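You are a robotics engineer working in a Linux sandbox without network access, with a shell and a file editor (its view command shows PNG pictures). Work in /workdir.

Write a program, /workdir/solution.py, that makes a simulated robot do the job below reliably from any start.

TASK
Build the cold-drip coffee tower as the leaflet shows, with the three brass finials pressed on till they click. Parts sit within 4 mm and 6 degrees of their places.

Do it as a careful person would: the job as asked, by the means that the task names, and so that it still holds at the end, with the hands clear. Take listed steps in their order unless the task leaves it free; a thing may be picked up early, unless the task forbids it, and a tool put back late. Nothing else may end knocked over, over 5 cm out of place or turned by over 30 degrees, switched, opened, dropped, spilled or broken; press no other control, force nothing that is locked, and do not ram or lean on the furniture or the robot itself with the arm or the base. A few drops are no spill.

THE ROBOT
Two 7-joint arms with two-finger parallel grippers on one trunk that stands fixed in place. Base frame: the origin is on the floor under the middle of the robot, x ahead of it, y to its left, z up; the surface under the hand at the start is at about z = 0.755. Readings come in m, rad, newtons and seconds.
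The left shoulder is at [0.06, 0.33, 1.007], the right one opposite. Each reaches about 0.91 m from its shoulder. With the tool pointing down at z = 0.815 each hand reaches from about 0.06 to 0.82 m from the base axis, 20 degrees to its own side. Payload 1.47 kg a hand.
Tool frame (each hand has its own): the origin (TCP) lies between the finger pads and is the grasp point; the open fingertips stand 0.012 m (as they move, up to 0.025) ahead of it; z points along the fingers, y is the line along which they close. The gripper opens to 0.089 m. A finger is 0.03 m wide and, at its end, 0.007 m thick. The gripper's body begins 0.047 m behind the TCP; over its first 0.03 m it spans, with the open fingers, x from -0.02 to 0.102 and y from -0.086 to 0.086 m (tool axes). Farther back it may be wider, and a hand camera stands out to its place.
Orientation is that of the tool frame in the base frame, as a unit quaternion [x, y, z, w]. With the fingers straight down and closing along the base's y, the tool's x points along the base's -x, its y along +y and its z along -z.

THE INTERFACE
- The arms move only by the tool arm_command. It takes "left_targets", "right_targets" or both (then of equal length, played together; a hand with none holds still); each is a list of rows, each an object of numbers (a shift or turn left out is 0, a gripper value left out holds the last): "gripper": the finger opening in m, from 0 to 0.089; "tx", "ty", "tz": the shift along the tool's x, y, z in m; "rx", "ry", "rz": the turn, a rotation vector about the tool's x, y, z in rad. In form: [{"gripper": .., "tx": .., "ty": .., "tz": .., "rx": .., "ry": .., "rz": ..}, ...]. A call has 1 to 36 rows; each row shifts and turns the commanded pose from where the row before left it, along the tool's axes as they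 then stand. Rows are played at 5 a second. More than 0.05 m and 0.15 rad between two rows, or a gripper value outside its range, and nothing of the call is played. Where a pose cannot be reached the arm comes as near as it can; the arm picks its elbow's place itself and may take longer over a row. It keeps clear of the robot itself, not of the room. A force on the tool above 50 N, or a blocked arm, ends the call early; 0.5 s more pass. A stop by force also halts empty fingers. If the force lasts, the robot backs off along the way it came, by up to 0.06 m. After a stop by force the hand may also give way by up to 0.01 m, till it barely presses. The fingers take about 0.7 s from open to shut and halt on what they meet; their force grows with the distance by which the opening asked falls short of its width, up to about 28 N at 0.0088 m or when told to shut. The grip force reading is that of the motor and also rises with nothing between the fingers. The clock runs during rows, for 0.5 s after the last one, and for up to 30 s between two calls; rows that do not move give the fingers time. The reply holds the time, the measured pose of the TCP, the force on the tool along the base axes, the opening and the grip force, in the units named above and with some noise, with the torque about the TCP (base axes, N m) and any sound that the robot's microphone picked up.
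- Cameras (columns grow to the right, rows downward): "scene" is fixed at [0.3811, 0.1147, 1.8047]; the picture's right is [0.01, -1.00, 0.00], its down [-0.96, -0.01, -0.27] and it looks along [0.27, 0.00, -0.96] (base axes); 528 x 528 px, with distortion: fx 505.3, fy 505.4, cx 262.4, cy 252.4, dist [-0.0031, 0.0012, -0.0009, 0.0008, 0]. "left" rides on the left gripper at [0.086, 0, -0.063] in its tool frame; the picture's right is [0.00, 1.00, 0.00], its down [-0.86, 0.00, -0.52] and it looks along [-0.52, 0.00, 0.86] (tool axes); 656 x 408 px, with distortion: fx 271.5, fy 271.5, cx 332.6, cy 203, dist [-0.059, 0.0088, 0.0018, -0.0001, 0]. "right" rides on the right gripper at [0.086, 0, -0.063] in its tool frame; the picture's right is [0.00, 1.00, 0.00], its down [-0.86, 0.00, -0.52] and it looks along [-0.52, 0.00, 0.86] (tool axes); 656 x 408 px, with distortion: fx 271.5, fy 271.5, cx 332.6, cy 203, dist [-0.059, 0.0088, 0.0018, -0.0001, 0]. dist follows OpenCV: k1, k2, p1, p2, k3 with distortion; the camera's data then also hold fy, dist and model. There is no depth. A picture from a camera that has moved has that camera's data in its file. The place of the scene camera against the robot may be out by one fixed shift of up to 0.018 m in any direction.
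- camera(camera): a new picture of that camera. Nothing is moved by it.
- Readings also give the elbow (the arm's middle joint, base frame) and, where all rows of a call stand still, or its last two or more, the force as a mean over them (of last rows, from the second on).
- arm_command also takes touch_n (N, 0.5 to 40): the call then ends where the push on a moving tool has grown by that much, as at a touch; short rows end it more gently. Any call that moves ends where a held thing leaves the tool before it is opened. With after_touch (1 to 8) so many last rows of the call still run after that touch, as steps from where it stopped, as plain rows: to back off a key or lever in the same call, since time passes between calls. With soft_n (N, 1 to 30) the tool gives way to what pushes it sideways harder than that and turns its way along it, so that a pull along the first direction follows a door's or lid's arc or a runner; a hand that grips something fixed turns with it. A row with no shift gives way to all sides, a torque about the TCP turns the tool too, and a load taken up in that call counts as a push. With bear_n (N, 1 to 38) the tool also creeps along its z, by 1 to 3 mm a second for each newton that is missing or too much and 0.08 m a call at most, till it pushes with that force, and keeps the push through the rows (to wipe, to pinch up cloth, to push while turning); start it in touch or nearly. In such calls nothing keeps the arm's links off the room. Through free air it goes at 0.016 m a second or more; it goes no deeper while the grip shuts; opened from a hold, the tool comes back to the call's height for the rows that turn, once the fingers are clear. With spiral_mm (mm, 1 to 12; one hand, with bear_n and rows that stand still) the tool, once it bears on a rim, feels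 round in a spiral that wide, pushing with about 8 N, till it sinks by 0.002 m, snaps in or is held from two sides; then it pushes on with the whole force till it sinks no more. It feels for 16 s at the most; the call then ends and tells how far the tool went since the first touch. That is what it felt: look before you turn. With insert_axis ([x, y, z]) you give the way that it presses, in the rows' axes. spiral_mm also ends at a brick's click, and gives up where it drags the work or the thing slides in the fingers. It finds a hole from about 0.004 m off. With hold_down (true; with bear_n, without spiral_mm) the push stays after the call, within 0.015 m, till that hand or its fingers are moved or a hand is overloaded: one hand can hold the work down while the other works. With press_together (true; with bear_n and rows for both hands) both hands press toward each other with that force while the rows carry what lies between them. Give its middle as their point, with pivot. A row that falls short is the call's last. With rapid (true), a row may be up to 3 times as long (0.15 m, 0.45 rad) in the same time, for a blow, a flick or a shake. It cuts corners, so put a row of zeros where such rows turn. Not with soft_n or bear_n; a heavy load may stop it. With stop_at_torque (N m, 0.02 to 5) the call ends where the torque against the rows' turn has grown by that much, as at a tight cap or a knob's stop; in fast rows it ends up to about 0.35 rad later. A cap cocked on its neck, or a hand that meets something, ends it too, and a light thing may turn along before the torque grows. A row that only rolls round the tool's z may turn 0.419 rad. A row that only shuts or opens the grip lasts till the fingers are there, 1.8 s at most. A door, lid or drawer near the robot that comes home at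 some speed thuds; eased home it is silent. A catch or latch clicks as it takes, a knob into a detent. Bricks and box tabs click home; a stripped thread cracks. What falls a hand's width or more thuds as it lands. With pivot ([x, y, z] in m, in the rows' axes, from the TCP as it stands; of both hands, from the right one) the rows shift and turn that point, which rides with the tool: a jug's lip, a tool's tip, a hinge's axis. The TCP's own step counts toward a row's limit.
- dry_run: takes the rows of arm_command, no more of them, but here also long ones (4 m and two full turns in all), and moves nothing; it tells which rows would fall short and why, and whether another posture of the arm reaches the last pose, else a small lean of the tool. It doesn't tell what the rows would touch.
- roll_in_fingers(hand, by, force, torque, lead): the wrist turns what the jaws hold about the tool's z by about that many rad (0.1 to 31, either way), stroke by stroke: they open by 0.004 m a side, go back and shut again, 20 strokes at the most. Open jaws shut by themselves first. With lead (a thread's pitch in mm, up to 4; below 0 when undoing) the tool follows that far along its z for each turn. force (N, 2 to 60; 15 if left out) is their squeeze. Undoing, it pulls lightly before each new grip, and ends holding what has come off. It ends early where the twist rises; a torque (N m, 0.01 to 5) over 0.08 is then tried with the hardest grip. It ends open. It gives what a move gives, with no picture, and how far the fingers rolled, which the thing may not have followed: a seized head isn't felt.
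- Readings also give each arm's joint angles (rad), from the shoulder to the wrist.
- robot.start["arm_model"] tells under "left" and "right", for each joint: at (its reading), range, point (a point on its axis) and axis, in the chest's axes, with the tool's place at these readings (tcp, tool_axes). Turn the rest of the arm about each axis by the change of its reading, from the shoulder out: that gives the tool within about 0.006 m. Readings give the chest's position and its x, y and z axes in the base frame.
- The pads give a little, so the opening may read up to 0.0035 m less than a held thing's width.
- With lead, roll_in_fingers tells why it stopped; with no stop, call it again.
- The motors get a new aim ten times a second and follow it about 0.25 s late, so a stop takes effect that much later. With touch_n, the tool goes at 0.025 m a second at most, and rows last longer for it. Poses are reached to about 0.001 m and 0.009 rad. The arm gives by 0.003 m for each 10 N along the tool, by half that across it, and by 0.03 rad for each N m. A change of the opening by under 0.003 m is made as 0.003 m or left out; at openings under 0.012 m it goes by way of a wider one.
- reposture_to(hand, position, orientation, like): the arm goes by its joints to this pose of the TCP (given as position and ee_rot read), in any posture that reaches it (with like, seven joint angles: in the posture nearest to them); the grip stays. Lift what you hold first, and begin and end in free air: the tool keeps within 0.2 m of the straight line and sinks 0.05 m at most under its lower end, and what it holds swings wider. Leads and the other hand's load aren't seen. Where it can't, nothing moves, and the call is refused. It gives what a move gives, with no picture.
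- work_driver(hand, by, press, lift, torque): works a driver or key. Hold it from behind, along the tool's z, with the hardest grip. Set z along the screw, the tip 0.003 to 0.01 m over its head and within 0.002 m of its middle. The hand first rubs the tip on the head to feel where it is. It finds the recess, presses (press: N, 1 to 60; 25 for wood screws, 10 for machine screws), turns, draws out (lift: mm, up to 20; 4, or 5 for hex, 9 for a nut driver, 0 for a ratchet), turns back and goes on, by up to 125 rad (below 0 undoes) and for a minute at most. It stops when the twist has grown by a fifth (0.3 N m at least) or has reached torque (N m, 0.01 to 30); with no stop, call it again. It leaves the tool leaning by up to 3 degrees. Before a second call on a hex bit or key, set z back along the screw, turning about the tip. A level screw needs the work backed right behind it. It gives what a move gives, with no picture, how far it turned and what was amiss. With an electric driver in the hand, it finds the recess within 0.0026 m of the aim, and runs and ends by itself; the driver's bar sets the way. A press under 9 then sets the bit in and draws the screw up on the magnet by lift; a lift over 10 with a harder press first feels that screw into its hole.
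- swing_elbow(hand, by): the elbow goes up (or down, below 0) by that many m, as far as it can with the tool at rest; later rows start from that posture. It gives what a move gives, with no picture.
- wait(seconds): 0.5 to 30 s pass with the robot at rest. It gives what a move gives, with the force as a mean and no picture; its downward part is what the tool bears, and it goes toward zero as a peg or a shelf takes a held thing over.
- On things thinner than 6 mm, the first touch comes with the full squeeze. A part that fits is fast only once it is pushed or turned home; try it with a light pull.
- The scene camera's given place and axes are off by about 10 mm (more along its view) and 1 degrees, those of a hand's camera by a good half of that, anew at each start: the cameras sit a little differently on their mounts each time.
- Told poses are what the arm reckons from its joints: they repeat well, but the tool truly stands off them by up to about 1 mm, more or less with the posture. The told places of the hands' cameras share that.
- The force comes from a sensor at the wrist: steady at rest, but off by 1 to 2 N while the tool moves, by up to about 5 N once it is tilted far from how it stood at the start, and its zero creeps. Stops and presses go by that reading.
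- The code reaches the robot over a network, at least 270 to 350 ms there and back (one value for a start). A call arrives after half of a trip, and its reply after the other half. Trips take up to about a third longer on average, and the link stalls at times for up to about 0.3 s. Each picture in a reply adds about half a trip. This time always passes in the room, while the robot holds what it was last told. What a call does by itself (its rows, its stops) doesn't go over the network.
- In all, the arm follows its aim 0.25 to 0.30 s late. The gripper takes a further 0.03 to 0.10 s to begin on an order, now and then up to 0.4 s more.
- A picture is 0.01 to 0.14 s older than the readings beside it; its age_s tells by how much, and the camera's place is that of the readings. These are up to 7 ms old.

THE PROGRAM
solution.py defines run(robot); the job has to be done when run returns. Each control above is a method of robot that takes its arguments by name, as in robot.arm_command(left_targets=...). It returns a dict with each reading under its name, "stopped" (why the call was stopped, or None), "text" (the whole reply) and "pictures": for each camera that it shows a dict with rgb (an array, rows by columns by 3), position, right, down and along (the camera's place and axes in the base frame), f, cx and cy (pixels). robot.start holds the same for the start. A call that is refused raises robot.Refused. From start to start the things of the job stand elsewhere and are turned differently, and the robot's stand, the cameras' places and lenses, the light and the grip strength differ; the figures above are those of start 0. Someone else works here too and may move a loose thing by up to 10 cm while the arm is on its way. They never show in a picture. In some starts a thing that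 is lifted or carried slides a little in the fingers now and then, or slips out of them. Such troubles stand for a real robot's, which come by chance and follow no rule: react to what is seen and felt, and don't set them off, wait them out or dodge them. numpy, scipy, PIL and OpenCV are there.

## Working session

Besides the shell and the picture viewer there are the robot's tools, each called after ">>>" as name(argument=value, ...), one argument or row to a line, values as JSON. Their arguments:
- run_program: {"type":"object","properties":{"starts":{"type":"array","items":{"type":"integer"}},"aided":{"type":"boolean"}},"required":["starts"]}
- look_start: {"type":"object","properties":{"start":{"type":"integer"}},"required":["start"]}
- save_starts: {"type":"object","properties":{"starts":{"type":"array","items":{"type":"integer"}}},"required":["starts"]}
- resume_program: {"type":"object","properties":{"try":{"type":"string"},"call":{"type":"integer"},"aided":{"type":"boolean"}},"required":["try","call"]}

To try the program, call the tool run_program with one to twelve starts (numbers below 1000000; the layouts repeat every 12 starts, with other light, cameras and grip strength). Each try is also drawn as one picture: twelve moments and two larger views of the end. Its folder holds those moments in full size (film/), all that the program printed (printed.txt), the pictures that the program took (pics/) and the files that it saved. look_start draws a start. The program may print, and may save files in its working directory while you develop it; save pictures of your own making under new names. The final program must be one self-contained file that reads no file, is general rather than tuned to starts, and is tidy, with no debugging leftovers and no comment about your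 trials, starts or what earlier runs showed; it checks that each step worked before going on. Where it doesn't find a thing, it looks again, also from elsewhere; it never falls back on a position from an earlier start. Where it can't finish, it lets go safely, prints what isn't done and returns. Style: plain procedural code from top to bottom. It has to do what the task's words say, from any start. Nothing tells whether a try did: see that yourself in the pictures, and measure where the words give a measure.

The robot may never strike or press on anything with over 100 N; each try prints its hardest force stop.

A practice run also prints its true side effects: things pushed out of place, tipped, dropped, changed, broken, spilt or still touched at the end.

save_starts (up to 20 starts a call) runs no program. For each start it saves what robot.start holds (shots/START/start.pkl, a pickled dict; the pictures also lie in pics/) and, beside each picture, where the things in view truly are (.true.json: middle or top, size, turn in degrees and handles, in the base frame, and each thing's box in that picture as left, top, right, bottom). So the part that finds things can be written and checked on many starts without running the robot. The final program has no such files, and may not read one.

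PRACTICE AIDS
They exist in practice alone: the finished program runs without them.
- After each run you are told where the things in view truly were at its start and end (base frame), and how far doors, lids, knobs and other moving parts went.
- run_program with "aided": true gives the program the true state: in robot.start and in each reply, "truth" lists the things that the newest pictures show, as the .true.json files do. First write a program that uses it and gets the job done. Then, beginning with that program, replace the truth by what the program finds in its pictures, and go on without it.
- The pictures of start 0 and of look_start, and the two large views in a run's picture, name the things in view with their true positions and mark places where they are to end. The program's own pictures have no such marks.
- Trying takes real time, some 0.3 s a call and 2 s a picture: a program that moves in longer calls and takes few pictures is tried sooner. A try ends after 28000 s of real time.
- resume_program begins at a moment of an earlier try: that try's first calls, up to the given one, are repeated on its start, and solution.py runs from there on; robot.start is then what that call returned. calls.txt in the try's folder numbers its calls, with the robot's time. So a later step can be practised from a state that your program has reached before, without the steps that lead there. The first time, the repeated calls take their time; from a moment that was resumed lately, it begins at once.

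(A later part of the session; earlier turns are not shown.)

```bash
cd /workdir && cat src/c_vision.py src/d_find.py
```

```text
# ---------------------------------------------------------------- outlines of shapes

def spacing_at(size):
    return min(max(size / 9, 0.0015), 0.004)


def prepare(shape):
    """Adds a shape's bands (strips of turned surface) and its rims and edges, as points with the two faces that meet there."""
    bands, creases = [], []
    for centre, profile in shape.get("lathes", ()):
        normals = unit(np.diff(profile, axis=0)) @ np.array([[0, -1], [1, 0]])
        bands += [np.r_[centre[:2], a, b, normal] for a, b, normal in zip(profile, profile[1:], normals)]
        for (r, z), before, after in zip(profile[1:], normals, [*normals[1:], (-1, 0)]):
            count = int(2 * math.pi * r / spacing_at(r))
            creases += [[centre + r * out + z * UP, np.cross(UP, out) * spacing_at(r),
                         before[0] * out + before[1] * UP, after[0] * out + after[1] * UP]
                        for out in map(level, np.linspace(0, 2 * math.pi, count, endpoint=False))]
    for frame, half in shape.get("boxes", ()):
        for axis in range(3):
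            run, one, other = np.roll(frame[:3, :3].T, -axis, axis=0)
            (length, wide, deep), spacing = np.roll(half, -axis), spacing_at(half.max())
            creases += [[frame[:3, 3] + s * run + u * wide * one + v * deep * other, run * spacing, u * one, v * other]
                        for u in (-1, 1) for v in (-1, 1) for s in np.arange(spacing / 2 - length, length, spacing)]
    shape.update(bands=np.array(bands).reshape(-1, 8), creases=np.array(creases))


for outline in SHAPES.values():
    prepare(outline)


def hidden(shape, eye, points):
    """Which of the points the shape hides from the eye; all in the shape's frame."""
    rays, start = unit(eye - points), 0.0012
    blocked = np.zeros(len(points), bool)
    if len(shape.get("bands", ())):
        cx, cy, r0, z0, r1, z1, nr, nz = shape["bands"].T
        x, y, z = points[:, :1] - cx, points[:, 1:2] - cy, points[:, 2:]
        u, v, w = rays.T[:, :, None]
        gap = nr * r0 + nz * (z0 - z)
        a = nr ** 2 * (u * u + v * v) - (nz * w) ** 2
        b = nr ** 2 * (x * u + y * v) + gap * nz * w
        square = b * b - a * (nr ** 2 * (x * x + y * y) - gap ** 2) + 1e-16
        t = (np.sqrt(np.maximum(square, 0)) * np.array([1, -1])[:, None, None] - b) / np.where(a == 0, 1e-12, a)
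        r, h = np.hypot(x + t * u, y + t * v) - r0, z + t * w - z0
        share = (r * (r1 - r0) + h * (z1 - z0)) / ((r1 - r0) ** 2 + (z1 - z0) ** 2)
        blocked |= ((t > start) & (share >= 0) & (share <= 1) & (np.abs(r * nr + h * nz) < 1e-5)).any(axis=(0, 2))
    if len(shape.get("boxes", ())):
        frames, half = (np.array(column) for column in zip(*shape["boxes"]))
        local, slope = (points - frames[:, None, :3, 3]) @ frames[:, :3, :3], rays @ frames[:, :3, :3] + 1e-12
        enter, leave = (side * half[:, None] / np.abs(slope) - local / slope for side in (-1, 1))
        blocked |= (np.maximum(enter.max(axis=2), start) < leave.min(axis=2)).any(axis=0)
    return blocked


def contour(shape, eye):
    """Points and tangents of the lines that a shape shows to the eye; all in the shape's frame."""
    points, tangents, one, other = shape["creases"].transpose(1, 0, 2)
    front, back = (((eye - points) * face).sum(axis=1) > 0 for face in (one, other))
    shown = (front != back) | (front & ((one * other).sum(axis=1) < 0.7))
    points, tangents = [points[shown]], [tangents[shown]]
    for cx, cy, r0, z0, r1, z1, nr, nz in shape["bands"][shape["bands"][:, 6] > 0.1]:
        centre = np.array([cx, cy, 0])
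        grazing = (r0 - nz * (eye[2] - z0) / nr) / max(math.hypot(eye[0] - cx, eye[1] - cy), 1e-6)
        for side in (-1, 1) if abs(grazing) < 1 else ():
            out = level(azimuth(eye - centre) + side * math.acos(grazing))
            count = max(1, round(math.hypot(r1 - r0, z1 - z0) / spacing_at(r0)))
            step = ((r1 - r0) * out + (z1 - z0) * UP) / count
            points.append(centre + r0 * out + z0 * UP + (np.arange(count)[:, None] + 0.5) * step)
            tangents.append(np.tile(step, (count, 1)))
    points, tangents = np.vstack(points), np.vstack(tangents)
    shown = ~hidden(shape, eye, points)
    return points[shown], tangents[shown]


# ---------------------------------------------------------------- pictures

BINS = 12


def make_view(hand, picture, at, opening):
    """A picture without distortion, with its edges: their strength and doubled angle as one complex number."""
    K = np.array([[picture["f"], 0, picture["cx"]], [0, picture["fy"], picture["cy"]], [0, 0, 1]])
    maps = cv2.initUndistortRectifyMap(K, np.array(picture["dist"], float), None, K, picture["rgb"].shape[1::-1], cv2.CV_32FC1)
    rgb = cv2.remap(picture["rgb"], *maps, cv2.INTER_CUBIC, borderMode=cv2.BORDER_REPLICATE)
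    return {"hand": hand, "tool": at, "fingers": {"boxes": hand_boxes(opening)[:10]}, "K": K, "rgb": rgb, **edges_of(rgb)}


def edges_of(rgb):
    smooth = cv2.GaussianBlur(rgb.astype(np.float32), (0, 0), 0.6)
    slope = (cv2.Scharr(smooth, -1, 1, 0) + 1j * cv2.Scharr(smooth, -1, 0, 1)) / 32
    edges = (slope ** 2).sum(axis=2).astype(np.complex64)
    faint = 1.5 + 0.02 * cv2.GaussianBlur(smooth.mean(axis=2), (0, 0), 3)
    size = np.sqrt(np.abs(edges))
    ridge = np.maximum(size - cv2.GaussianBlur(size, (0, 0), 2), 0)
    strength = ridge ** 2 / (ridge ** 2 + faint ** 2 / 2)
    echoes = []
    for angle in np.arange(BINS) * 2 * math.pi / BINS:
        echo = strength * np.maximum(np.cos(np.angle(edges) - np.float32(angle)), 0) ** 4
        echoes.append(255 * cv2.GaussianBlur(cv2.dilate(echo, np.ones((3, 3))), (0, 0), 0.8))
    red, green, blue = np.log(smooth + 8).transpose(2, 0, 1)
    return {"edges": np.dstack([edges.real, edges.imag]), "faint": faint, "echoes": np.array(echoes, np.uint8),
            "tones": np.dstack([red - blue, 2 * green - red - blue])}


def camera(view):
    return view["tool"] @ RIG[view["hand"]]["mount"]


def pixels_of(view, points):
    """The pixels of points that are given in the camera's frame."""
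    return points[..., :2] / np.maximum(points[..., 2:], 0.001) * view["K"].diagonal()[:2] + view["K"][:2, 2]


def in_frame(view, pixels):
    return ((pixels > 4) & (pixels < np.array(view["rgb"].shape[1::-1]) - 5)).all(axis=-1)


def unblocked(view, points, others):
    """Which of the points, in the base frame, neither the fingers nor the other things hide."""
    eye, back = camera(view)[:3, 3], inverse(view["tool"])
    free = ~hidden(view["fingers"], apply(back, eye), apply(back, points))
    rays = unit(points - eye)
    for other in others:
        shape = SHAPES[other["kind"]]
        middle = apply(other["pose"], shape["middle"]) - eye
        near = free & ((rays @ middle) ** 2 > middle @ middle - shape["reach"] ** 2)
        if near.any():
            back = inverse(other["pose"])
            free[near] = ~hidden(shape, apply(back, eye), apply(back, points[near]))
    return free


def sight(view, thing, others):
    """The visible outline of a thing: points in its frame, their pixels, the normals there and the lengths in pixels."""
    T = inverse(camera(view)) @ thing["pose"]
    points, tangents = thing.get("wires") or contour(SHAPES[thing["kind"]], inverse(T)[:3, 3])
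    pixels = pixels_of(view, apply(T, points))
    shown = in_frame(view, pixels)
    if "wires" not in thing and shown.any():
        shown[shown] = unblocked(view, apply(thing["pose"], points[shown]), [other for other in others if other is not thing])
    run = pixels_of(view, apply(T, (points + tangents)[shown])) - pixels[shown]
    return points[shown], pixels[shown], unit(run)[:, ::-1] * (1, -1), np.linalg.norm(run, axis=1)


def nearest_edges(view, pixels, normals, span):
    """How far along its normal the likeliest edge lies from each pixel, and how sure it is."""
    steps = np.arange(-span - 1, span + 1.1, 0.5)
    lines = (pixels[:, None] + steps[:, None] * normals[:, None]).astype(np.float32)
    edges = cv2.remap(view["edges"], lines, None, cv2.INTER_CUBIC, borderMode=cv2.BORDER_REPLICATE)
    doubled = (normals[:, :1] + 1j * normals[:, 1:]) ** 2
    size = np.sqrt(np.maximum(edges[..., 0] * doubled.real + edges[..., 1] * doubled.imag, 0))
    before, peak, after = size[:, :-2], size[:, 1:-1], size[:, 2:]
    faint = view["faint"][pixels[:, 1].astype(int), pixels[:, 0].astype(int), None]
    sure = peak ** 2 / (peak ** 2 + (2 * faint) ** 2) * (peak > before) * (peak >= after)
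    best = np.arange(len(pixels)), (sure * peak ** 0.5 * np.exp(-1.5 * (steps[1:-1] / span) ** 2)).argmax(axis=1)
    between = (after - before)[best] / np.maximum((2 * peak - before - after)[best], 1e-6) / 4
    return steps[1:-1][best[1]] + np.clip(between, -0.25, 0.25), sure[best]


def give(shifts, turns=(0, 0, 0), heading=0, pivot=(0, 0, 0)):
    """How far a pose may be off: in mm, and in degrees about a pivot, in level axes with x along the heading."""
    axes = pose(turn=heading * UP)[:3, :3]
    turning = axes * np.multiply(turns, DEG)
    return np.block([[axes * np.multiply(shifts, MM), np.cross(pivot, turning.T).T], [np.zeros((3, 3)), turning]])


def fit(sightings, loose, spans, mount_give=np.zeros((6, 6))):
    """Moves things and camera mounts till the outlines lie on the edges of the pictures.

    A sighting is a view, a thing and the things that may hide it; loose lists pairs of a rigid group of things and its give.
    """
    slots = {id(thing): (12 + 6 * k, group[0]) for k, (group, _) in enumerate(loose) for thing in group}
    gives = np.zeros((12 + 6 * len(loose),) * 2)
    for k, block in enumerate([mount_give, mount_give] + [block for _, block in loose]):
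        gives[6 * k:6 * k + 6, 6 * k:6 * k + 6] = block
    total = np.zeros(len(gives))
    for span in spans:
        stiffness, pull = np.eye(len(gives)), -total
        for view, thing, others in sightings:
            points, pixels, normals, lengths = sight(view, thing, others)
            if len(points) < 6:
                continue
            miss, sure = nearest_edges(view, pixels, normals, span)
            eye = camera(view)
            seen = apply(inverse(eye) @ thing["pose"], points)
            rate = normals * view["K"].diagonal()[:2] / seen[:, 2:]
            rate = np.c_[rate, -(rate * seen[:, :2]).sum(axis=1) / seen[:, 2]]
            rows, first = np.zeros((len(points), len(gives))), 6 * HANDS.index(view["hand"])
            rows[:, first:first + 6] = -np.c_[rate, np.cross(seen, rate)]
            if id(thing) in slots:
                (first, leader), rate = slots[id(thing)], rate @ eye[:3, :3].T
                rows[:, first:first + 6] = np.c_[rate, np.cross(apply(thing["pose"], points) - leader["pose"][:3, 3], rate)]
            rows = rows @ gives
            weight = sure * np.minimum(lengths, 3) / (8 + lengths.sum() / 50) / (1 + (2.5 * miss / span) ** 2) ** 2 * 4
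            stiffness, pull = stiffness + rows.T * weight @ rows, pull + rows.T @ (weight * miss)
        step = np.linalg.solve(stiffness, pull)
        total, twists = total + step, (gives @ step).reshape(-1, 2, 3)
        for hand, twist in zip(HANDS, twists):
            RIG[hand]["mount"] = RIG[hand]["mount"] @ pose(*twist)
        for (group, _), (shift, turn) in zip(loose, twists[2:]):
            about = group[0]["pose"][:3, 3]
            for thing in group:
                thing["pose"] = pose(about + shift, turn) @ shifted(thing["pose"], -about)


# ---------------------------------------------------------------- finding things

# Lowest and highest warmth, log(r / b), and yellowness, log(g * g / r / b).
WOOD, BRASS, WHITE = ((0.25, -0.14), (1.1, 0.1)), ((0.4, 0.24), (3, 2)), ((-0.06, -0.09), (0.45, 0.13))
COLOURS = {"base": WOOD, "bracket": WOOD, "hub": WOOD, "lid": WOOD, "dark post": WOOD, "finial": BRASS, "nozzle": BRASS,
           "filter": WHITE, "chamber": WHITE, "holder": WHITE, "leaflet": WHITE, "tray": WHITE, "pale post": ((0.5, 0.1), (1.2, 0.33)),
           "carafe": ((0.4, -0.25), (3, 0.35)), "reservoir": ((-1, -0.12), (0.06, 0.15))}
# The tilts, in degrees, at which a part comes to rest on its side or its head.
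FALLEN = {"carafe": (90, 100), "dark post": (90,), "pale post": (90,), "chamber": (90, 180), "filter": (104,),
          "finial": (90,), "nozzle": (41, 66, 114, 180), "reservoir": (90, 180), "lid": (148,)}
CLUTTER = 0.25


def grid(step, *reaches):
    """Shifts along x, y and z within the reaches; in mm."""
    axes = [np.arange(-int(reach / step), int(reach / step) + 1) * step * MM for reach in reaches]
    return np.stack(np.meshgrid(*axes), axis=-1).reshape(-1, 3)


def spots(view, thing, points, shifts):
    """Rows and columns of a thing's points for each shift of it, and which of them are in the picture."""
    eye = camera(view)
    seen = apply(inverse(eye) @ thing["pose"], points).astype(np.float32) + (shifts @ eye[:3, :3]).astype(np.float32)[:, None]
    column, row = (pixels_of(view, seen) + 0.5).astype(np.int32).transpose(2, 0, 1)
    inside = (row >= 0) & (row < view["faint"].shape[0]) & (column >= 0) & (column < view["faint"].shape[1])
    return row * inside, column * inside, inside


def outline_match(views, thing, others, shifts=np.zeros((1, 3)), most=1000):
    """For each shift of a thing: how many pixels of its outline lie on edges, and how many are in view."""
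    matched, shown = np.zeros(len(shifts)), np.full(len(shifts), 1e-6)
    for view in views:
        points, _, normals, lengths = sight(view, thing, others)
        every = 1 + len(points) // most
        rows, columns, inside = spots(view, thing, points[::every], shifts)
        bins = np.rint(np.arctan2(normals[::every, 1], normals[::every, 0]) * BINS / math.pi).astype(int) % BINS
        matched += (view["echoes"][bins, rows, columns] * inside) @ lengths[::every] * every / 255
        shown += inside @ lengths[::every] * every
    return matched, shown


def colour_match(views, thing, shifts=np.zeros((1, 3))):
    """For each shift of a thing: the share of it that has its colour in the pictures."""
    low, high = COLOURS[thing["kind"]]
    matched, shown = np.zeros(len(shifts)), np.full(len(shifts), 1e-6)
    for view in views:
        rows, columns, inside = spots(view, thing, SHAPES[thing["kind"]]["probes"], shifts)
        tones = view["tones"][rows, columns]
        matched += (((tones > low) & (tones < high)).all(axis=2) & inside).sum(axis=1)
        shown += inside.sum(axis=1)
    return matched / shown


def showing(views, thing):
    return [view for view in views if in_frame(view, pixels_of(view, apply(inverse(camera(view)), middle_of(thing))))]


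def of_kind(kind):
    return [thing for thing in THINGS if thing["kind"] == kind]


def support(place):
    """The height of what lies under a place: the tower's base, a tray or the table."""
    if any(level_distance(place, base["pose"][:3, 3]) < 0.086 for base in of_kind("base")):
        return TABLE + 0.024
    on_tray = any((np.abs(apply(inverse(tray["pose"]), place)[:2]) < (0.125, 0.15)).all() for tray in of_kind("tray"))
    return TRAY_FLOOR if on_tray else TABLE


def resting(kind, over, tilt=0.0, yaw=0.0):
    """A thing with its middle over a point of its support."""
    T = pose(turn=yaw * UP) @ pose(turn=(0, tilt, 0))
    T[:3, 3] = over - apply(T, SHAPES[kind]["middle"]) * (1, 1, 0) - apply(T, SHAPES[kind]["points"])[:, 2].min() * UP
    return {"kind": kind, "pose": T}


def rests(kind, lying):
    """The tilts and yaws in which to look for a thing."""
    if lying:
        count = max(12, int(SHAPES[kind]["reach"] / 0.0012))
        return [(tilt * DEG, yaw) for tilt in FALLEN.get(kind, ())
                for yaw in np.linspace(0, 2 * math.pi, 1 if tilt == 180 else count, endpoint=False)]
    return [(0, yaw * DEG) for yaw in (range(-9, 10, 3) if kind in ("leaflet", "tray") else (0,))]


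def guesses(kind, views, centre, reaches, lying):
    """Coarse poses in which a thing fits the pictures, the best first."""
    shifts, found = grid(4, 24, 24, 0), []
    for tile in centre + grid(50, *reaches, 0):
        tile[2] = max(support(tile), TRAY_FLOOR) - 0.002
        near = showing(views, resting(kind, tile))
        if len(near) < min(2, len(views)) or colour_match(near, resting(kind, tile, lying * 90 * DEG), shifts).max() < 0.2:
            continue
        for tilt, yaw in rests(kind, lying):
            thing = resting(kind, tile, tilt, yaw)
            colour = colour_match(near, thing, shifts)
            wanted = shifts[colour > 0.3]
            if len(wanted):
                matched, shown = outline_match(near, thing, (), wanted, 50)
                merit = (matched - CLUTTER * shown) / np.sqrt(shown) * np.minimum(colour[colour > 0.3], 0.7)
                for _ in range(2):
                    found.append((merit.max(), {"kind": kind, "pose": shifted(thing["pose"], wanted[merit.argmax()])}))
                    merit[np.linalg.norm(wanted - wanted[merit.argmax()], axis=1) < 0.018] = -math.inf
    return [thing for merit, thing in sorted(found, key=lambda pair: -pair[0]) if merit > 0]


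def home_in(thing, views, others, reach, turns=(0,), rise=0):
    """Moves a thing to where it fits best, within a reach and a rise in mm and some turns about the vertical."""
    shifts, best = grid(max(1, reach / 12), reach, reach, 0), (-math.inf,)
    shifts = np.vstack([shifts + up * MM * UP for up in {-rise, 0, rise}])
    for turn in turns:
        about = middle_of(thing)
        turned = {"kind": thing["kind"], "pose": pose(about, turn * DEG * UP) @ shifted(thing["pose"], -about)}
        matched, shown = outline_match(views, turned, [other for other in others if other is not thing], shifts, 150)
        merit = matched - CLUTTER * shown
        best = max(best, (merit.max(), shifted(turned["pose"], shifts[merit.argmax()])), key=lambda pair: pair[0])
    thing["pose"] = best[1]


def agreement(thing, views, others):
    """From 0 to 1: how well a thing, as it stands, agrees with the pictures."""
    matched, shown = outline_match(views, thing, others)
    return float(matched[0] / (shown[0] + 40) * min(1, 0.3 + colour_match(showing(views, thing), thing)[0]))


def candidates(kind, views, centre, reaches, lying, count):
    """The best few poses of a thing, each fitted and judged."""
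    found = []
    for thing in guesses("hub" if kind == "bracket" else kind, views, centre, reaches, lying):
        thing["kind"] = kind
        if len(found) == count:
            break
        if not any(np.linalg.norm(middle_of(thing) - middle_of(other)) < 0.012 and thing["pose"][:3, 2] @ other["pose"][:3, 2] > 0.9
                   for other in found + of_kind(kind)):
            near, lean = showing(views, thing), 5 * lying
            floor = TABLE if kind in ("base", "tray", "leaflet") else support(middle_of(thing))
            thing["pose"] = shifted(thing["pose"], (floor - points_of(thing)[:, 2].min()) * UP)
            turns = range(0, 120, 4) if kind in ("base", "bracket") else (-4, 0, 4) if lying else (0,)
            home_in(thing, near, THINGS, 5, turns, 3 * lying)
            fit([(view, thing, THINGS) for view in near], [([thing], give((3, 3, 2 * lying), (lean, lean, 5)))], (3, 2, 2))
            thing["agreement"] = agreement(thing, views, THINGS)
            found.append(thing)
    return found


def collides(thing, other):
    """Whether two things would stand in one another."""
    if other["kind"] in ("tray", "peg", "collar"):
        return thing["kind"] == "tray" and level_distance(middle_of(thing), middle_of(other)) < 0.2
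    near = 0.01 + min(SHAPES[one["kind"]]["radius"] for one in (thing, other)) / 2
    probes = cKDTree(apply(thing["pose"], SHAPES[thing["kind"]]["probes"]))
    return np.linalg.norm(middle_of(thing) - middle_of(other)) < near or probes.query(points_of(other))[0].min() < 0.002


def recognise(views, wanted, centre, reaches, doubted=()):
    """Adds to THINGS those of the wanted kinds that the views show; doubted kinds are tried lying as well in any case."""
    found, missing = [], list(wanted)
    for kind in dict.fromkeys(wanted):
        count = wanted.count(kind)
        upright = candidates(kind, views, centre, reaches, False, count + 3)
        found += upright
        if kind in FALLEN and (kind in doubted or sum(thing["agreement"] > 0.45 for thing in upright) < count):
            found += candidates(kind, views, centre, reaches, True, count + 4)
    for thing in sorted(found, key=lambda thing: -thing["agreement"]):
        if thing["kind"] in missing and thing["agreement"] > 0.38 and not any(collides(thing, other) for other in THINGS):
            missing.remove(thing["kind"])
            THINGS.append(thing)


# The outline of an open finger in the tool frame: straight pieces, in mm.
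FINGER = (((15.5, 51.6, -2), (15.5, 51.5, 9)), ((15.5, 50.3, 9.9), (15.5, 47, 9.7)),
          ((11, 44.5, 10.6), (-11, 44.5, 10.6)), ((-14.7, 44.5, 6), (-14.8, 44.5, -22)))
MOUNT_GIVE = give((5, 5, 8), (0.4, 0.4, 0.3))


def sight_fingers(views):
    """Sets a camera's mount by the open fingers, which alone stay dark in all its views; returns that sighting."""
    rgb = np.max([view["rgb"] for view in views], axis=0)
    view = {**views[0], "tool": np.eye(4), "rgb": rgb, **edges_of(rgb)}
    pieces = [np.linspace(*(np.array(piece) * (1, side, 1) * MM), 12) for piece in FINGER for side in (-1, 1)]
    fingers = {"pose": np.eye(4), "wires": (np.vstack(pieces), np.vstack([np.gradient(piece, axis=0) for piece in pieces]))}
    mount = RIG[view["hand"]]["mount"]
    shifts = grid(1, 18, 18, 28) @ mount[:3, :3].T
    matched, shown = outline_match([view], fingers, (), shifts, 50)
    RIG[view["hand"]]["mount"] = shifted(mount, -shifts[(matched - CLUTTER * shown).argmax()])
    fit([(view, fingers, ())] * 3, [], (5, 4, 3, 3, 2, 2), MOUNT_GIVE)
    return view, fingers, ()
```

```bash
cd /workdir && cat src/e_task.py
```

```text
# ---------------------------------------------------------------- taking stock

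# The leaflet's steps: the part, its places on the base, the height of its foot and how deep it goes on or in; in mm.
CENTRE = [(0, 0)]
STEPS = [("carafe", CENTRE, 24, 5), ("dark post", PINS, 24, 16), ("bracket", CENTRE, 124, 24), ("chamber", CENTRE, 122, 12),
         ("filter", CENTRE, 138, 52), ("pale post", PINS, 134, 14), ("bracket", CENTRE, 226, 24), ("finial", PINS, 236, 14),
         ("nozzle", CENTRE, 214, 22), ("reservoir", CENTRE, 241, 14), ("lid", CENTRE, 320, 6)]
PARTS = [kind for kind, places, _, _ in STEPS for _ in places]
SETTING = ["tray", "tray", "base", "leaflet"]
HOLDERS = {"dark post": "peg", "pale post": "peg", "reservoir": "collar"}
TOWER = []
# The middle and the half sides (mm) of the table's part within reach, and the left hand's stances for viewing it.
WORKTOP = (np.array([0.6, 0.0, TABLE]), (250, 650))
LOOKOUTS = np.array([(0.45, 0.45, 1.05, 0, 25), (0.62, 0.45, 1.03, 20, 25), (0.6, 0.2, 1.0, -70, 15),
                     (0.58, 0.06, 0.95, -25, 20), (0.54, 0.18, 1.06, -55, 50)]) * (1, 1, 1, DEG, DEG)


def among(thing, things):
    return any(thing is other for other in things)


def forget(thing):
    THINGS[:] = [other for other in THINGS if other is not thing]


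def loose(kind):
    return [thing for thing in of_kind(kind) if not among(thing, TOWER)]


def lacking(kinds):
    return [kind for k, kind in enumerate(kinds) if kinds[:k].count(kind) >= len(of_kind(kind))]


def look(hand):
    return make_view(hand, RIG["robot"].camera(camera=hand)["pictures"][hand], tool(hand), float(reading(hand, "width")))


def tour(back=0.0):
    """Views of the whole worktop from those lookouts, drawn back by some way, that are free."""
    views = []
    for hand, side in zip(HANDS, (1, -1)):
        make_way_for(hand)
        for stance in LOOKOUTS * (1, side, 1, side, 1) + (-back, 0, back, 0, 0):
            if room(hand, stance, hand_boxes(OPEN), obstacles()) > 0.03 and travel(hand, stance):
                views.append(look(hand))
        park(hand)
    return views


def views_round(place):
    """Views of a place from three sides."""
    hand, views = HANDS[int(place[1] < 0)], []
    make_way_for(hand)
    for third in THIRDS:
        over = place + 0.08 * level(outward(hand, place) + math.pi + third)
        for height in max(0.1, 0.93 - place[2]) + np.arange(4) * 0.06:
            stances = [np.array([*(over + height * UP - level(heading) * (0.05 + height * math.tan(tilt - 25 * DEG))), heading, tilt])
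                       for tilt in np.array([10, 25, 40]) * DEG for heading in headings(hand, place)[::2]]
            cost, stance = best_stance(hand, stances, reading(hand, "width") + 0.02, 0, obstacles())
            if cost < 1.2:
                views += [look(hand)] if travel(hand, stance) else []
                break
    return views


def survey():
    """Finds all things, and with them the cameras' mounts; tells whether all parts are there."""
    views = tour()
    fingers = [sight_fingers([view for view in views if view["hand"] == hand]) for hand in HANDS]
    for again in (False, True):
        views += tour(0.05) if again else []
        recognise(views, lacking(SETTING), *WORKTOP)
        recognise(views, lacking(PARTS + ["holder"]), *WORKTOP, ["nozzle"])
        sharp = [thing for thing in THINGS if thing["kind"] not in ("tray", "leaflet")]
        fit(fingers * 3 + [(view, thing, THINGS) for thing in sharp for view in views],
            [([thing], give((3, 3, 0.2 + fallen(thing)), (0, 0, 3))) for thing in sharp], (3, 3, 2, 2, 2), MOUNT_GIVE)
        if not lacking(SETTING + PARTS):
            break
    TOWER[:] = of_kind("base")
    THINGS.extend([{"kind": HOLDERS[thing["kind"]], "pose": thing["pose"]} for thing in THINGS
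                   if thing["kind"] in HOLDERS and not fallen(thing)])
    return not lacking(["base"] + PARTS)


def seek(place):
    """Looks for the parts that are lacking, first round a place and then everywhere."""
    views = views_round(place)
    for part in [part for kind in set(PARTS) for part in loose(kind)]:
        if outline_match(views, part, THINGS)[1][0] > 150 and agreement(part, views, THINGS) < 0.2:
            forget(part)
    recognise(views, lacking(PARTS), place, (150, 150), PARTS)
    for back in (0.0, 0.05):
        if lacking(PARTS):
            views += tour(back)
            recognise(views, lacking(PARTS), *WORKTOP, PARTS)


def seek_tower():
    """Finds the base anew; all that stands on it has moved with it."""
    base, views = TOWER[0], views_round(TOWER[0]["pose"][:3, 3])
    found = candidates("base", views, base["pose"][:3, 3], (150, 150), False, 4)
    best = max(found, key=lambda thing: thing["agreement"], default=None)
    if best and best["agreement"] > max(0.3, agreement(base, views, THINGS)):
        yaw = nearest_turn(azimuth(best["pose"][:3, 0]), azimuth(base["pose"][:3, 0]), THIRDS[1])
        move = pose(best["pose"][:3, 3], yaw * UP) @ inverse(base["pose"])
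        for thing in TOWER:
            thing["pose"] = move @ thing["pose"]


# ---------------------------------------------------------------- measuring at close range

def relocate(part, view, reach, least):
    """Corrects the pose of a resting part within a reach in mm; tells whether the view shows it well enough."""
    home_in(part, [view], THINGS, reach, (-3, 0, 3) if fallen(part) or part["kind"] == "bracket" else (0,))
    fit([(view, part, THINGS)], [([part], give((3, 3, 0.1), (0, 0, 3)))], (3, 3, 2, 2))
    return agreement(part, [view], THINGS) > least


def measure_grip(hand, part, view):
    """Finds where a held part is; it may have slid down between the fingers."""
    heading, part["pose"] = aimed(hand)[3], tool(hand) @ part["grip"]
    slides = apply(pose(-0.012 * UP, heading * UP), grid(0.5, 4, 0, 15))
    matched, shown = outline_match([view], part, THINGS, slides)
    merit = (matched - CLUTTER * shown) / shown.max() - 2 * np.linalg.norm(slides * (3, 3, 1), axis=1)
    part["pose"] = shifted(part["pose"], slides[merit.argmax()])
    play_in_grip = give((0.8, 0.3, 3), (0.2, 1.5, 0.2), heading, (tool(hand) - part["pose"])[:3, 3])
    fit([(view, part, THINGS)], [([part], play_in_grip)], (5, 4, 3, 3, 2, 2))
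    part["grip"] = inverse(tool(hand)) @ part["pose"]


def measure_tower(view, seat):
    """Corrects the pose of the tower and a seat on it; tells whether the view shows the tower there."""
    near = [thing for thing in TOWER if points_of(thing)[:, 2].max() > seat["pose"][2, 3] - 0.11]
    fit([(view, thing, THINGS) for thing in near], [(TOWER + [seat], give((0.7, 0.7, 0.05), (0, 0, 0.4)))], (5, 4, 3, 2, 2))
    matched, shown = np.sum([outline_match([view], thing, THINGS) for thing in TOWER], axis=0)[:, 0]
    return matched > 0.22 * shown


def sits(hand, part, seat, depth):
    """Looks whether a part sits straight in its seat; a crooked one stays loose, one that is not there is forgotten."""
    views = [look(hand)]
    for again in (False, True):
        views += views_round(seat["pose"][:3, 3]) if again else []
        part["pose"] = seat["pose"]
        home_in(part, views, THINGS, 5)
        fit([(view, part, THINGS) for view in views], [([part], give((2, 2, 1.5), (1, 1, 1)))], (5, 4, 3, 2, 2))
        seen, off = agreement(part, views, THINGS) > 0.25, part["pose"][:3, 3] - seat["pose"][:3, 3]
        if seen and math.hypot(*off[:2]) < 0.0035 and off[2] < max(0.004, depth / 2) and tilt_of(part["pose"]) < 4.5 * DEG:
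            part["pose"] = seat["pose"]
            return True
    if not seen:
        forget(part)
    return False


# ---------------------------------------------------------------- handling parts

HOVER = 0.028
# How far a part may lean, in degrees, when it is set down to come to rest in a handier pose.
SET_DOWN = {"carafe": 10, "dark post": 0, "pale post": 0, "chamber": 5, "filter": 15, "finial": 15, "nozzle": 66}
NUDGES = np.array([(0, 0), (0, 0), (1.5, 0), (-1.5, 0), (0, 1.5), (0, -1.5)]) * MM


def holds(hand, part):
    return abs(reading(hand, "width") - GRIPS[part["kind"]][0] * MM) < 0.0045 and reading(hand, "finger_force") > 5


def let_go(hand, part):
    """Opens the fingers a little and lifts them over the part."""
    width, floor, _ = np.array(GRIPS[part["kind"]]) * MM
    set_fingers(hand, max(width + 0.009, reading(hand, "width")))
    glide(hand, [raised(aimed(hand), SHAPES[part["kind"]]["height"] - floor + 0.02)], step=0.015, settle=3)


def pick_up(part, plan, least):
    """Takes a part, looking at it from above and again between the fingers; tells whether it is held."""
    hand, (_, _, _, heading, tilt) = plan["hand"], plan["pick"]
    if not (travel(hand, raised(plan["pick"], ABOVE), plan["opening"]) and relocate(part, look(hand), 7, least)):
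        return False
    pick = grasp(part, aligned(part, heading), tilt)
    glide(hand, [raised(pick, ABOVE - 0.01), pick], step=0.005, settle=3, touch_n=6)
    if tool(hand)[2, 3] > pick[2] + 0.004 or not relocate(part, look(hand), 3, least):
        return False
    pick = grasp(part, aligned(part, heading), tilt)
    if level_distance(pick, aimed(hand)) > 0.0008:
        glide(hand, [np.r_[pick[:2], aimed(hand)[2], pick[3:]]])
    set_fingers(hand, GRIPS[part["kind"]][0] * MM - 0.01)
    part["grip"] = pose(apply(inverse(tool(hand)), pick[:3]) * (1, 0, 1)) @ inverse(tool_pose(pick)) @ part["pose"]
    return holds(hand, part) and glide(hand, [raised(aimed(hand), 0.025)], step=0.009) and holds(hand, part)


def lower(hand, part, seat, heading, depth):
    """Carries a held part over a seat and lowers it till it bears on it; tells whether it got down that far."""
    for nudge in NUDGES:
        arrived = travel(hand, raised(holding_over(part, seat["pose"], heading), depth + HOVER), load=part)
        if not holds(hand, part):
            return False
        if not arrived:
            continue
        view = look(hand)
        measure_grip(hand, part, view)
        if seat.get("on tower") and not measure_tower(view, seat):
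            return False
        place = holding_over(part, shifted(seat["pose"], [*nudge, 0]), heading)
        touched = not glide(hand, [raised(place, depth + 0.012), raised(place, -0.01)], step=0.003, settle=0, touch_n=4)
        if not holds(hand, part):
            return False
        if touched and tool(hand)[2, 3] - place[2] < min(0.6 * depth, 0.007):
            return True
        glide(hand, [np.r_[aimed(hand)[:2], place[2] + depth + 0.012, aimed(hand)[3:]]], step=0.008)
    return False


def free_spots(part):
    """A few roomy places on the trays, as poses in which to set the part down."""
    places = np.array([apply(tray["pose"], shift) for tray in of_kind("tray") for shift in grid(20, 80, 100, 0)]).reshape(-1, 3)
    merit = np.minimum(cKDTree(obstacles(part)[:, :2]).query(places[:, :2])[0], 0.07)
    merit -= 0.05 * np.linalg.norm(places - middle_of(part), axis=1)
    spots = []
    for place in places[np.argsort(-merit)]:
        if len(spots) < 5 and all(level_distance(place, middle_of(spot)) > 0.05 for spot in spots):
            spots.append(resting(part["kind"], np.r_[place[:2], TRAY_FLOOR], SET_DOWN[part["kind"]] * DEG))
    return spots


def choose(kind, seat, depth):
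    """The handiest part of a kind, where to bring it and how: to the seat or, if it lies awkwardly, to a free spot."""
    best, parts = (60, None), sorted(loose(kind), key=lambda part: level_distance(middle_of(part), seat["pose"][:3, 3]))
    for part in parts:
        cost, plan = plan_transfer(part, seat["pose"], depth + HOVER, best[0] - 0.1)
        best = (cost, (part, seat, plan)) if plan else best
    for part in parts:
        for spot in free_spots(part) if fallen(part) and kind in SET_DOWN and best[0] > 4 else ():
            cost, plan = plan_transfer(part, spot["pose"], HOVER, best[0] - 2)
            best = (cost + 2, (part, spot, plan)) if plan else best
    return best[1]


def install(kind, offset, depth):
    """Brings a part of a kind to its seat, given from the tower's base; returns the part once it sits there."""
    for attempt in range(8):
        seat = {"pose": TOWER[0]["pose"] @ pose(offset), "on tower": True}
        choice = choose(kind, seat, depth)
        if not choice:
            return None
        part, goal, plan = choice
        hand, last_seen = plan["hand"], middle_of(part)
        make_way_for(hand)
        if pick_up(part, plan, max(0.12, 0.33 - 0.08 * attempt)):
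            home = {"pose": part["pose"]}
            if not lower(hand, part, goal, plan["place"][3], depth if goal is seat else 0.012) and holds(hand, part):
                lower(hand, part, home, plan["pick"][3], 0.014)
                let_go(hand, part)
                part["pose"] = home["pose"]
                seek_tower()
                continue
            last_seen = (tool(hand) @ part["grip"])[:3, 3]
        let_go(hand, part)
        if level_distance(last_seen, seat["pose"][:3, 3]) > 0.02:
            forget(part)
        elif sits(hand, part, seat, depth):
            TOWER.append(part)
            return part
        if not among(part, THINGS):
            glide(hand, [raised(aimed(hand), max(0, 0.92 - aimed(hand)[2]))])
            seek(np.r_[last_seen[:2], TABLE])
    return None


def pressing_stance(finial, heading, tilt):
    """The stance that has the shut fingertips on a finial's top: their face or, if they lean, its lowest edge."""
    top = apply(finial["pose"], SHAPES["finial"]["height"] * UP)
    back = (0.0075 if tilt < 15 * DEG else 0.0145, 0, -fingertip(0))
    return np.array([*apply(tool_pose([*top, heading, tilt]), back), heading, tilt])


def plan_press(finial):
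    place, points, plans = finial["pose"][:3, 3], obstacles(finial), []
    for hand in HANDS:
        for tilt in np.arange(0, 49, 6) * DEG:
            stances = [pressing_stance(finial, heading, tilt) for heading in headings(hand, place)]
            cost, stance = best_stance(hand, stances, 0, HOVER, points)
            plans.append((cost + 2 * tilt ** 2 + 2 * np.linalg.norm(aimed(hand)[:3] - place), hand, stance))
    return min(plans, key=lambda plan: plan[0])[1:]


def press_home(finial):
    """Presses on a finial, harder step by step, till it clicks; tells whether it did."""
    for most in (38, 44):
        if RIG["clicked"]:
            break
        hand, stance = plan_press(finial)
        make_way_for(hand)
        if not travel(hand, raised(stance, HOVER), 0.0):
            continue
        unloaded, push = reading(hand, "contact_force"), np.zeros(3)
        measure_tower(look(hand), {"pose": finial["pose"]})
        stance = pressing_stance(finial, *stance[3:])
        if not glide(hand, [raised(stance, 0.015), raised(stance, -0.006)], step=0.003, settle=0, touch_n=3):
            touching = aimed(hand)
            while not RIG["clicked"] and push[2] < most and aimed(hand)[2] > touching[2] - 0.06 and tool(hand)[2, 3] > stance[2] - 0.008:
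                step = np.r_[np.clip(push[:2] * 0.0001, -0.001, 0.001), -min(0.003, (most + 4 - push[2]) * 0.0003), 0, 0]
                if not glide(hand, [aimed(hand) + step], step=0.002, pressing=True):
                    break
                push = reading(hand, "contact_force") - unloaded
            glide(hand, [touching], step=0.008, pressing=True)
        glide(hand, [raised(stance, HOVER)], step=0.01)
    return RIG["clicked"]


# ---------------------------------------------------------------- the job

def build():
    """Goes through the leaflet's steps; returns what is left undone."""
    if not survey():
        return "no step, as these were not found: " + ", ".join(lacking(["base"] + PARTS))
    for number, (kind, places, height, depth) in enumerate(STEPS):
        offsets = [np.array([*place, height]) * MM for place in places]
        for offset in sorted(offsets, key=lambda offset: -apply(TOWER[0]["pose"], offset)[0]):
            RIG["clicked"] = False
            part = install(kind, offset, depth * MM)
            later = "".join(", " + step[0] for step in STEPS[number + 1:])
            if part is None:
                return "placing the " + kind + later
            if kind == "finial" and not press_home(part):
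                return "pressing a finial till it clicks" + later
    return None


def run(robot):
    RIG.update(robot=robot, now=robot.start, clicked=False)
    THINGS.clear()
    for hand in HANDS:
        picture = robot.start["pictures"][hand]
        eye = pose(picture["position"], Rotation.from_matrix(np.transpose([picture[axis] for axis in ("right", "down", "along")])).as_rotvec())
        RIG[hand] = {"mount": inverse(tool(hand)) @ eye}
    for hand in HANDS:
        reposture(hand)
        set_fingers(hand, OPEN)
    undone = build()
    for hand in HANDS:
        park(hand)
    print("Not done: " + undone + "." if undone else "The tower is built and its three finials have clicked.")
```

```bash
cd /workdir && cat dev/build.sh dev/trace.py dev/truthlib.py dev/vlib.py; ls dev runs runs/008_start10; cat dev/p1.py
```

```text
#!/bin/bash
cd /workdir; cat src/[a-e]_*.py > solution.py
if [ "$1" = dev ]; then cat dev/truthlib.py dev/trace.py $2 >> solution.py; fi
python -m py_compile solution.py && wc -l solution.py


# ======== development logging
import pickle, time, traceback, builtins
LOG, PICS, BRIEF, DEV = [], [], [], {"truth": None, "tag": "", "t0": time.time()}
np.set_printoptions(suppress=True, linewidth=220, precision=4)


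def note(*a, brief=False):
    line = "%6.1f " % RIG["now"]["time"] + " ".join(str(x) for x in a)
    LOG.append(line)
    if brief:
        BRIEF.append(line)


def mm(v):
    return np.round(np.asarray(v) * 1000, 1)


def versus(part):
    if not DEV["truth"]:
        return ""
    c = [t for t in world_from_truth(DEV["truth"]) if t["kind"] == part["kind"]]
    if not c:
        return "no truth"
    t = min(c, key=lambda t: np.linalg.norm(t["centre"] - middle_of(part)))
    d = middle_of(part) - (t["centre"] if t["tilt"] > 8 else middle_of(t))
    if np.linalg.norm(d) > .04 and part["kind"] == "finial":
        return "no truth"
    yaw = " yaw %.1f" % (nearest_turn(azimuth(part["pose"][:3, 0]) - azimuth(t["pose"][:3, 0]), 0, THIRDS[1]) / DEG) if part["kind"] in ("base", "bracket") else ""
    return "err %s tilt %.1f/%s%s" % (mm(d), tilt_of(part["pose"]) / DEG, t["tilt"], yaw)


def wrapped(name):
    def deco(f):
        inner = globals()[name]
        globals()[name] = lambda *a, **k: f(inner, *a, **k)
    return deco


@wrapped("order")
def _(inner, control, **k):
    r = inner(control, **k)
    hand = k.get("hand") or ("left" if "left_targets" in k else "right")
    now = RIG["now"]
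    rows = k.get(hand + "_targets", ())
    sag = arm_posture(hand, tool(hand))[5] - reading(hand, "elbow")
    note("   ", control[:7], hand[0], len(rows) or np.round(k.get("by", 0), 3), mm(tool(hand)[:3, 3]), np.round(stance_of(tool(hand))[3:] / DEG, 1), "F", reading(hand, "contact_force"), "w", mm(reading(hand, "width")),
         reading(hand, "finger_force"), "q", reading(hand, "joint angles").round(1), "sag", mm(sag).round(), now.get("heard") or "", (now.get("stopped") or "")[:90], "" if r or now.get("stopped") else "REFUSED")
    if now.get("heard") and now["heard"] != "snap" or now.get("stopped") and "touch_n" not in k:
        note("!!", DEV["tag"], now.get("heard"), (now.get("stopped") or "")[:80], brief=True)
    return r


def look(hand):
    r = RIG["robot"].camera(camera=hand)
    DEV["truth"] = r.get("truth")
    if r.get("heard"):
        note("!! heard in camera call", r["heard"], brief=True)
    PICS.append(dict(tag="%d %s" % (len(PICS), DEV["tag"]), cam=hand, pic=r["pictures"][hand], truth=r.get("truth"), things=[dict(t) for t in THINGS],
                     tower=[among(t, TOWER) for t in THINGS], mount=RIG[hand]["mount"], read={k: v for k, v in RIG["now"].items() if k not in ("pictures", "text", "truth")}))
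    note("  pic", len(PICS) - 1)
    return make_view(hand, r["pictures"][hand], tool(hand), float(reading(hand, "width")))


@wrapped("survey")
def _(inner):
    DEV["tag"] = "survey"
    r = inner()
    DEV["truth"] = RIG["robot"].start.get("truth")
    for t in THINGS:
        if "agreement" in t:
            note("  ", t["kind"], mm(t["pose"][:3, 3]), "%.2f" % t["agreement"], "tilt %.0f yaw %.0f" % (tilt_of(t["pose"]) / DEG, azimuth(t["pose"][:3, 0]) / DEG), versus(t))
    note("survey", r, "pics", len(PICS), "lacking", lacking(SETTING + PARTS + ["holder"]), "real %.0f s" % (time.time() - DEV["t0"]), brief=True)
    return r


@wrapped("recognise")
def _(inner, views, wanted, *a):
    n, t0 = len(THINGS), time.time()
    inner(views, wanted, *a)
    note("recognise", len(wanted), "%.0f s" % (time.time() - t0), [(t["kind"], mm(middle_of(t)).round().tolist(), round(tilt_of(t["pose"]) / DEG), round(t["agreement"], 2)) for t in THINGS[n:]] if len(wanted) < 4 else "",
         brief=DEV["tag"] != "survey")


@wrapped("choose")
def _(inner, kind, seat, depth):
    t0 = time.time()
    r = inner(kind, seat, depth)
    DEV["tag"] = "%s#%d" % (kind, len(TOWER))
    if r:
        part, goal, p = r
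        note("==", DEV["tag"], p["hand"], "open", mm(p["opening"]), "pick", mm(p["pick"][:3]).round(), np.round(p["pick"][3:] / DEG), "place", mm(p["place"][:3]).round(), np.round(p["place"][3:] / DEG),
             "seat" if goal is seat else "SPOT", "%.1f s" % (time.time() - t0), brief=fallen(part))
    return r


@wrapped("relocate")
def _(inner, part, view, reach, least):
    before = part["pose"]
    r = inner(part, view, reach, least)
    note("  relocate", r, "a %.2f" % agreement(part, [view], THINGS), "moved", mm(part["pose"][:3, 3] - before[:3, 3]), versus(part))
    if not r:
        note("!!", DEV["tag"], "not there, a %.2f" % agreement(part, [view], THINGS), versus(part), brief=True)
    return r


@wrapped("measure_grip")
def _(inner, hand, part, view):
    before = tool(hand) @ part["grip"]
    inner(hand, part, view)
    d = part["pose"][:3, 3] - before[:3, 3]
    note("  grip", DEV["tag"], "a %.2f" % agreement(part, [view], THINGS), "slid", mm(d), versus(part), brief=np.linalg.norm(d) > .006)


@wrapped("measure_tower")
def _(inner, view, seat):
    before = seat["pose"]
    r = inner(view, seat)
    m, s = np.sum([outline_match([view], thing, THINGS) for thing in TOWER], axis=0)[:, 0]
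    note("  tower", r, "a %.2f" % (m / s), "seat moved", mm(seat["pose"][:3, 3] - before[:3, 3]), versus(TOWER[0]), brief=not r)
    return r


@wrapped("lower")
def _(inner, hand, part, seat, heading, depth):
    n = len(PICS)
    r = inner(hand, part, seat, heading, depth)
    note("  lower", DEV["tag"], r, "tries", len(PICS) - n, "foot-seat", mm((tool(hand) @ part["grip"] - seat["pose"])[:3, 3]), brief=not r or len(PICS) - n > 1)
    return r


@wrapped("sits")
def _(inner, hand, part, seat, depth):
    n, keep = len(PICS), []
    global agreement
    plain = agreement
    def spy(thing, views, others):
        a = plain(thing, views, others)
        keep.append("a %.2f off %s tilt %.1f" % (a, mm((thing["pose"] - seat["pose"])[:3, 3]), tilt_of(thing["pose"]) / DEG))
        return a
    agreement = spy
    r = inner(hand, part, seat, depth)
    agreement = plain
    note("  sits", DEV["tag"], r, keep, versus(part), brief=not r or len(PICS) - n > 1)
    return r


@wrapped("press_home")
def _(inner, finial):
    n = len(LOG)
    r = inner(finial)
    note("  press", r, "calls", len(LOG) - n, brief=not r)
    return r


def run(robot, inner=run):
    try:
        inner(robot)
    except Exception:
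        BRIEF.append(traceback.format_exc()[-900:])
    finally:
        pickle.dump(PICS, open("pics.pkl", "wb"))
        open("log.txt", "w").write("\n".join(LOG) + "\n")
        print("\n".join(line[:170] for line in BRIEF[-14:]) if len(BRIEF[-1]) < 400 else BRIEF[-1])
        print("real %.0f s" % (time.time() - DEV["t0"]))


NAMES = {"tower base": "base", "dark post": "dark post", "pale post": "pale post", "tower bracket": "bracket", "amber carafe": "carafe",
         "coffee chamber": "chamber", "ceramic filter": "filter", "drip nozzle": "nozzle", "water reservoir": "reservoir",
         "reservoir lid": "lid", "brass finial": "finial"}


def from_truth(t):
    kind = NAMES[t["name"]]
    c = np.array(t["centre"], float)
    yaw = (t["yaw"] + 90) * DEG
    T = pose((c[0], c[1], t["foot_top_z"][0]), yaw * UP)
    if kind == "bracket":
        T[:3, 3] -= 0.01625 * level(yaw)
    return {"kind": kind, "pose": T, "tilt": t["tilt"], "centre": c}


def world_from_truth(truth):
    things = [from_truth(t) for t in truth if t["name"] in NAMES]
    return things


def full_world(truth):
    things = world_from_truth(truth)
    chamber = [t for t in things if t["kind"] == "chamber"][0]["pose"][:3, 3]
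    base = [t for t in things if t["kind"] == "base"][0]["pose"][:3, 3]
    filt = [t for t in things if t["kind"] == "filter"][0]["pose"][:3, 3]
    lid = [t for t in things if t["kind"] == "lid"][0]["pose"][:3, 3]
    fin = [t for t in things if t["kind"] == "finial"][0]["pose"][:3, 3]
    row = unit(lid - filt)
    things += [{"kind": "finial", "pose": pose(fin + row * 0.05 * k), "tilt": 0} for k in (1, 2)]
    things.append({"kind": "holder", "pose": pose((lid + filt) / 2)})
    things.append({"kind": "leaflet", "pose": pose((base[0] + 0.135, base[1], TABLE))})
    return things
import sys; sys.path.insert(0,'/workdir/dev')
from common import *
import cv2, os
from view import sheet
from scipy.spatial.transform import Rotation as Rot
G=load('src/a_geometry.py','src/b_motion.py','src/c_vision.py','src/d_find.py','src/e_task.py','dev/truthlib.py')
globals().update({k:v for k,v in G.items() if not k.startswith('__')})
RUNS=sorted(os.path.basename(r) for r in glob.glob('/workdir/runs/00[567]*'))
def pics(run): return pickle.load(open('/workdir/runs/%s/pics.pkl'%run,'rb'))
def tool_of(p):
    h=p['cam']; return pose(p['read'][h+'_position'],Rot.from_quat(p['read'][h+'_ee_rot']).as_rotvec())
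def told(pic):
    T=np.eye(4); T[:3,:3]=np.array([pic['right'],pic['down'],pic['along']]).T; T[:3,3]=pic['position']
    U,_,V=np.linalg.svd(T[:3,:3]); T[:3,:3]=U@V
    return T
def nominal(P,h):
    p=[p for p in P if p['cam']==h][0]; return inverse(tool_of(p))@told(p['pic'])
def view_of(p): return make_view(p['cam'],p['pic'],tool_of(p),p['read'][p['cam']+'_width'])
def draw(view,things,others=(),scale=2,crop=None):
    im=cv2.resize((255*(view['rgb']/255.)**0.8).astype(np.uint8),None,fx=scale,fy=scale,interpolation=cv2.INTER_CUBIC)
    allp=[]
    for t in things:
        px=sight(view,t,others)[1]; allp.append(px)
        for u in (px+.5)*scale-.5: cv2.circle(im,tuple(int(round(v*16)) for v in u),12,(0,255,0),-1,cv2.LINE_AA,4)
    if crop and len(np.vstack(allp)):
        a=np.vstack(allp); c=((a.min(0)+a.max(0))/2*scale).astype(int)
        im=np.pad(im,((crop,crop),(crop,crop),(0,0)))[c[1]+crop//2:c[1]+crop//2+crop,c[0]+crop//2:c[0]+crop//2+crop]
    return im
def twist(A,B):
    D=inverse(A)@B; return np.r_[D[:3,3]*1000,turn_between(A,B)/DEG]
NOM=pose((0.086,0,-0.063)); NOM[:3,:3]=[[0,-.8556,-.5177],[1,0,0],[0,-.5177,.8556]]
NOM[:3,:3]=Rot.from_matrix(NOM[:3,:3]).as_matrix()
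def scene_at(p, W0=None):
    "true things in this picture, upright only"
    return [t for t in world_from_truth(p['truth']) if t['tilt']<=1]
def plane(view,o,u,v,ur,vr,ppm=4,step=10):
    a=np.arange(ur[0],ur[1],1/ppm); b=np.arange(vr[1],vr[0],-1/ppm)
    pts=np.array(o)+(a[None,:,None]*np.array(u)+b[:,None,None]*np.array(v))/1000
    uv=pixels_of(view,apply(inverse(camera(view)),pts)).astype(np.float32)
    im=cv2.remap(view['rgb'],uv,None,cv2.INTER_CUBIC); g=im.copy()
    for t in range(-500,500,step):
        X=int((t-ur[0])*ppm); Y=int((vr[1]-t)*ppm)
        cv2.line(g,(X,0),(X,im.shape[0]),(0,200,0),1); cv2.line(g,(0,Y),(im.shape[1],Y),(0,200,0),1)
    im=cv2.addWeighted(im,.75,g,.25,0)
    for t in range(-500,500,2*step):
        cv2.putText(im,str(t),(int((t-ur[0])*ppm)+2,im.shape[0]-4),0,.4,(0,0,255),1); cv2.putText(im,str(t),(2,int((vr[1]-t)*ppm)-2),0,.4,(0,0,255),1)
    return im
dev:
aided1.py
ba0.py
build.sh
cal.py
col.py
common.py
e1.py
e2.py
fing.py
fing2.py
hough.py
l1.py
lib0.py
meas.py
mock.py
mock2.py
mounts.pkl
mounts_f.pkl
p1.py
plan1.py
prof.py
show.py
t1.py
t2.py
t3.py
t4.py
t5.py
trace.py
truthlib.py
v1.py
v10.py
v11.py
v12.py
v2.py
v3.py
v4.py
v5.py
v6.py
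v7.py
v8.py
v9.py
v9r.py
view.py
vlib.py

runs:
002_start1
003_start2
004_start2
005_start2
006_start0
006_start1
006_start4
006_start5
007_start10
007_start11
007_start14
007_start15
007_start16
007_start22
007_start25
007_start3
007_start6
007_start7
007_start8
007_start9
008_start0
008_start10
008_start25
008_start3

runs/008_start10:
calls.txt
film
film.png
log.txt
pics
pics.pkl
printed.txt
solution.py
from vlib import *
P=pics('008_start0'); p=P[-1]; THINGS[:]=p['things']; TOWER[:]=[t for t,f in zip(THINGS,p['tower']) if f]
part=loose('chamber')[0]; seat=TOWER[0]['pose']@pose((0,0,.122))
br=[t for t in of_kind('bracket') if t['pose'][2,3]>.8]; print(len(br))
print(plan_transfer(part,seat,.04))
pts=obstacles(part)
for t in (18,24,30,36,42):
    picks=[grasp(part,h,t*DEG) for h in headings('right',part['pose'][:3,3])]
    held={'kind':'chamber','grip':inverse(tool_pose(picks[0]))@part['pose']}
    pl=[holding_over(held,seat,h) for h in headings('right',seat[:3,3])]
    print(t,best_stance('right',picks,.07,.07,pts),best_stance('right',pl,.06,.04,pts))
```

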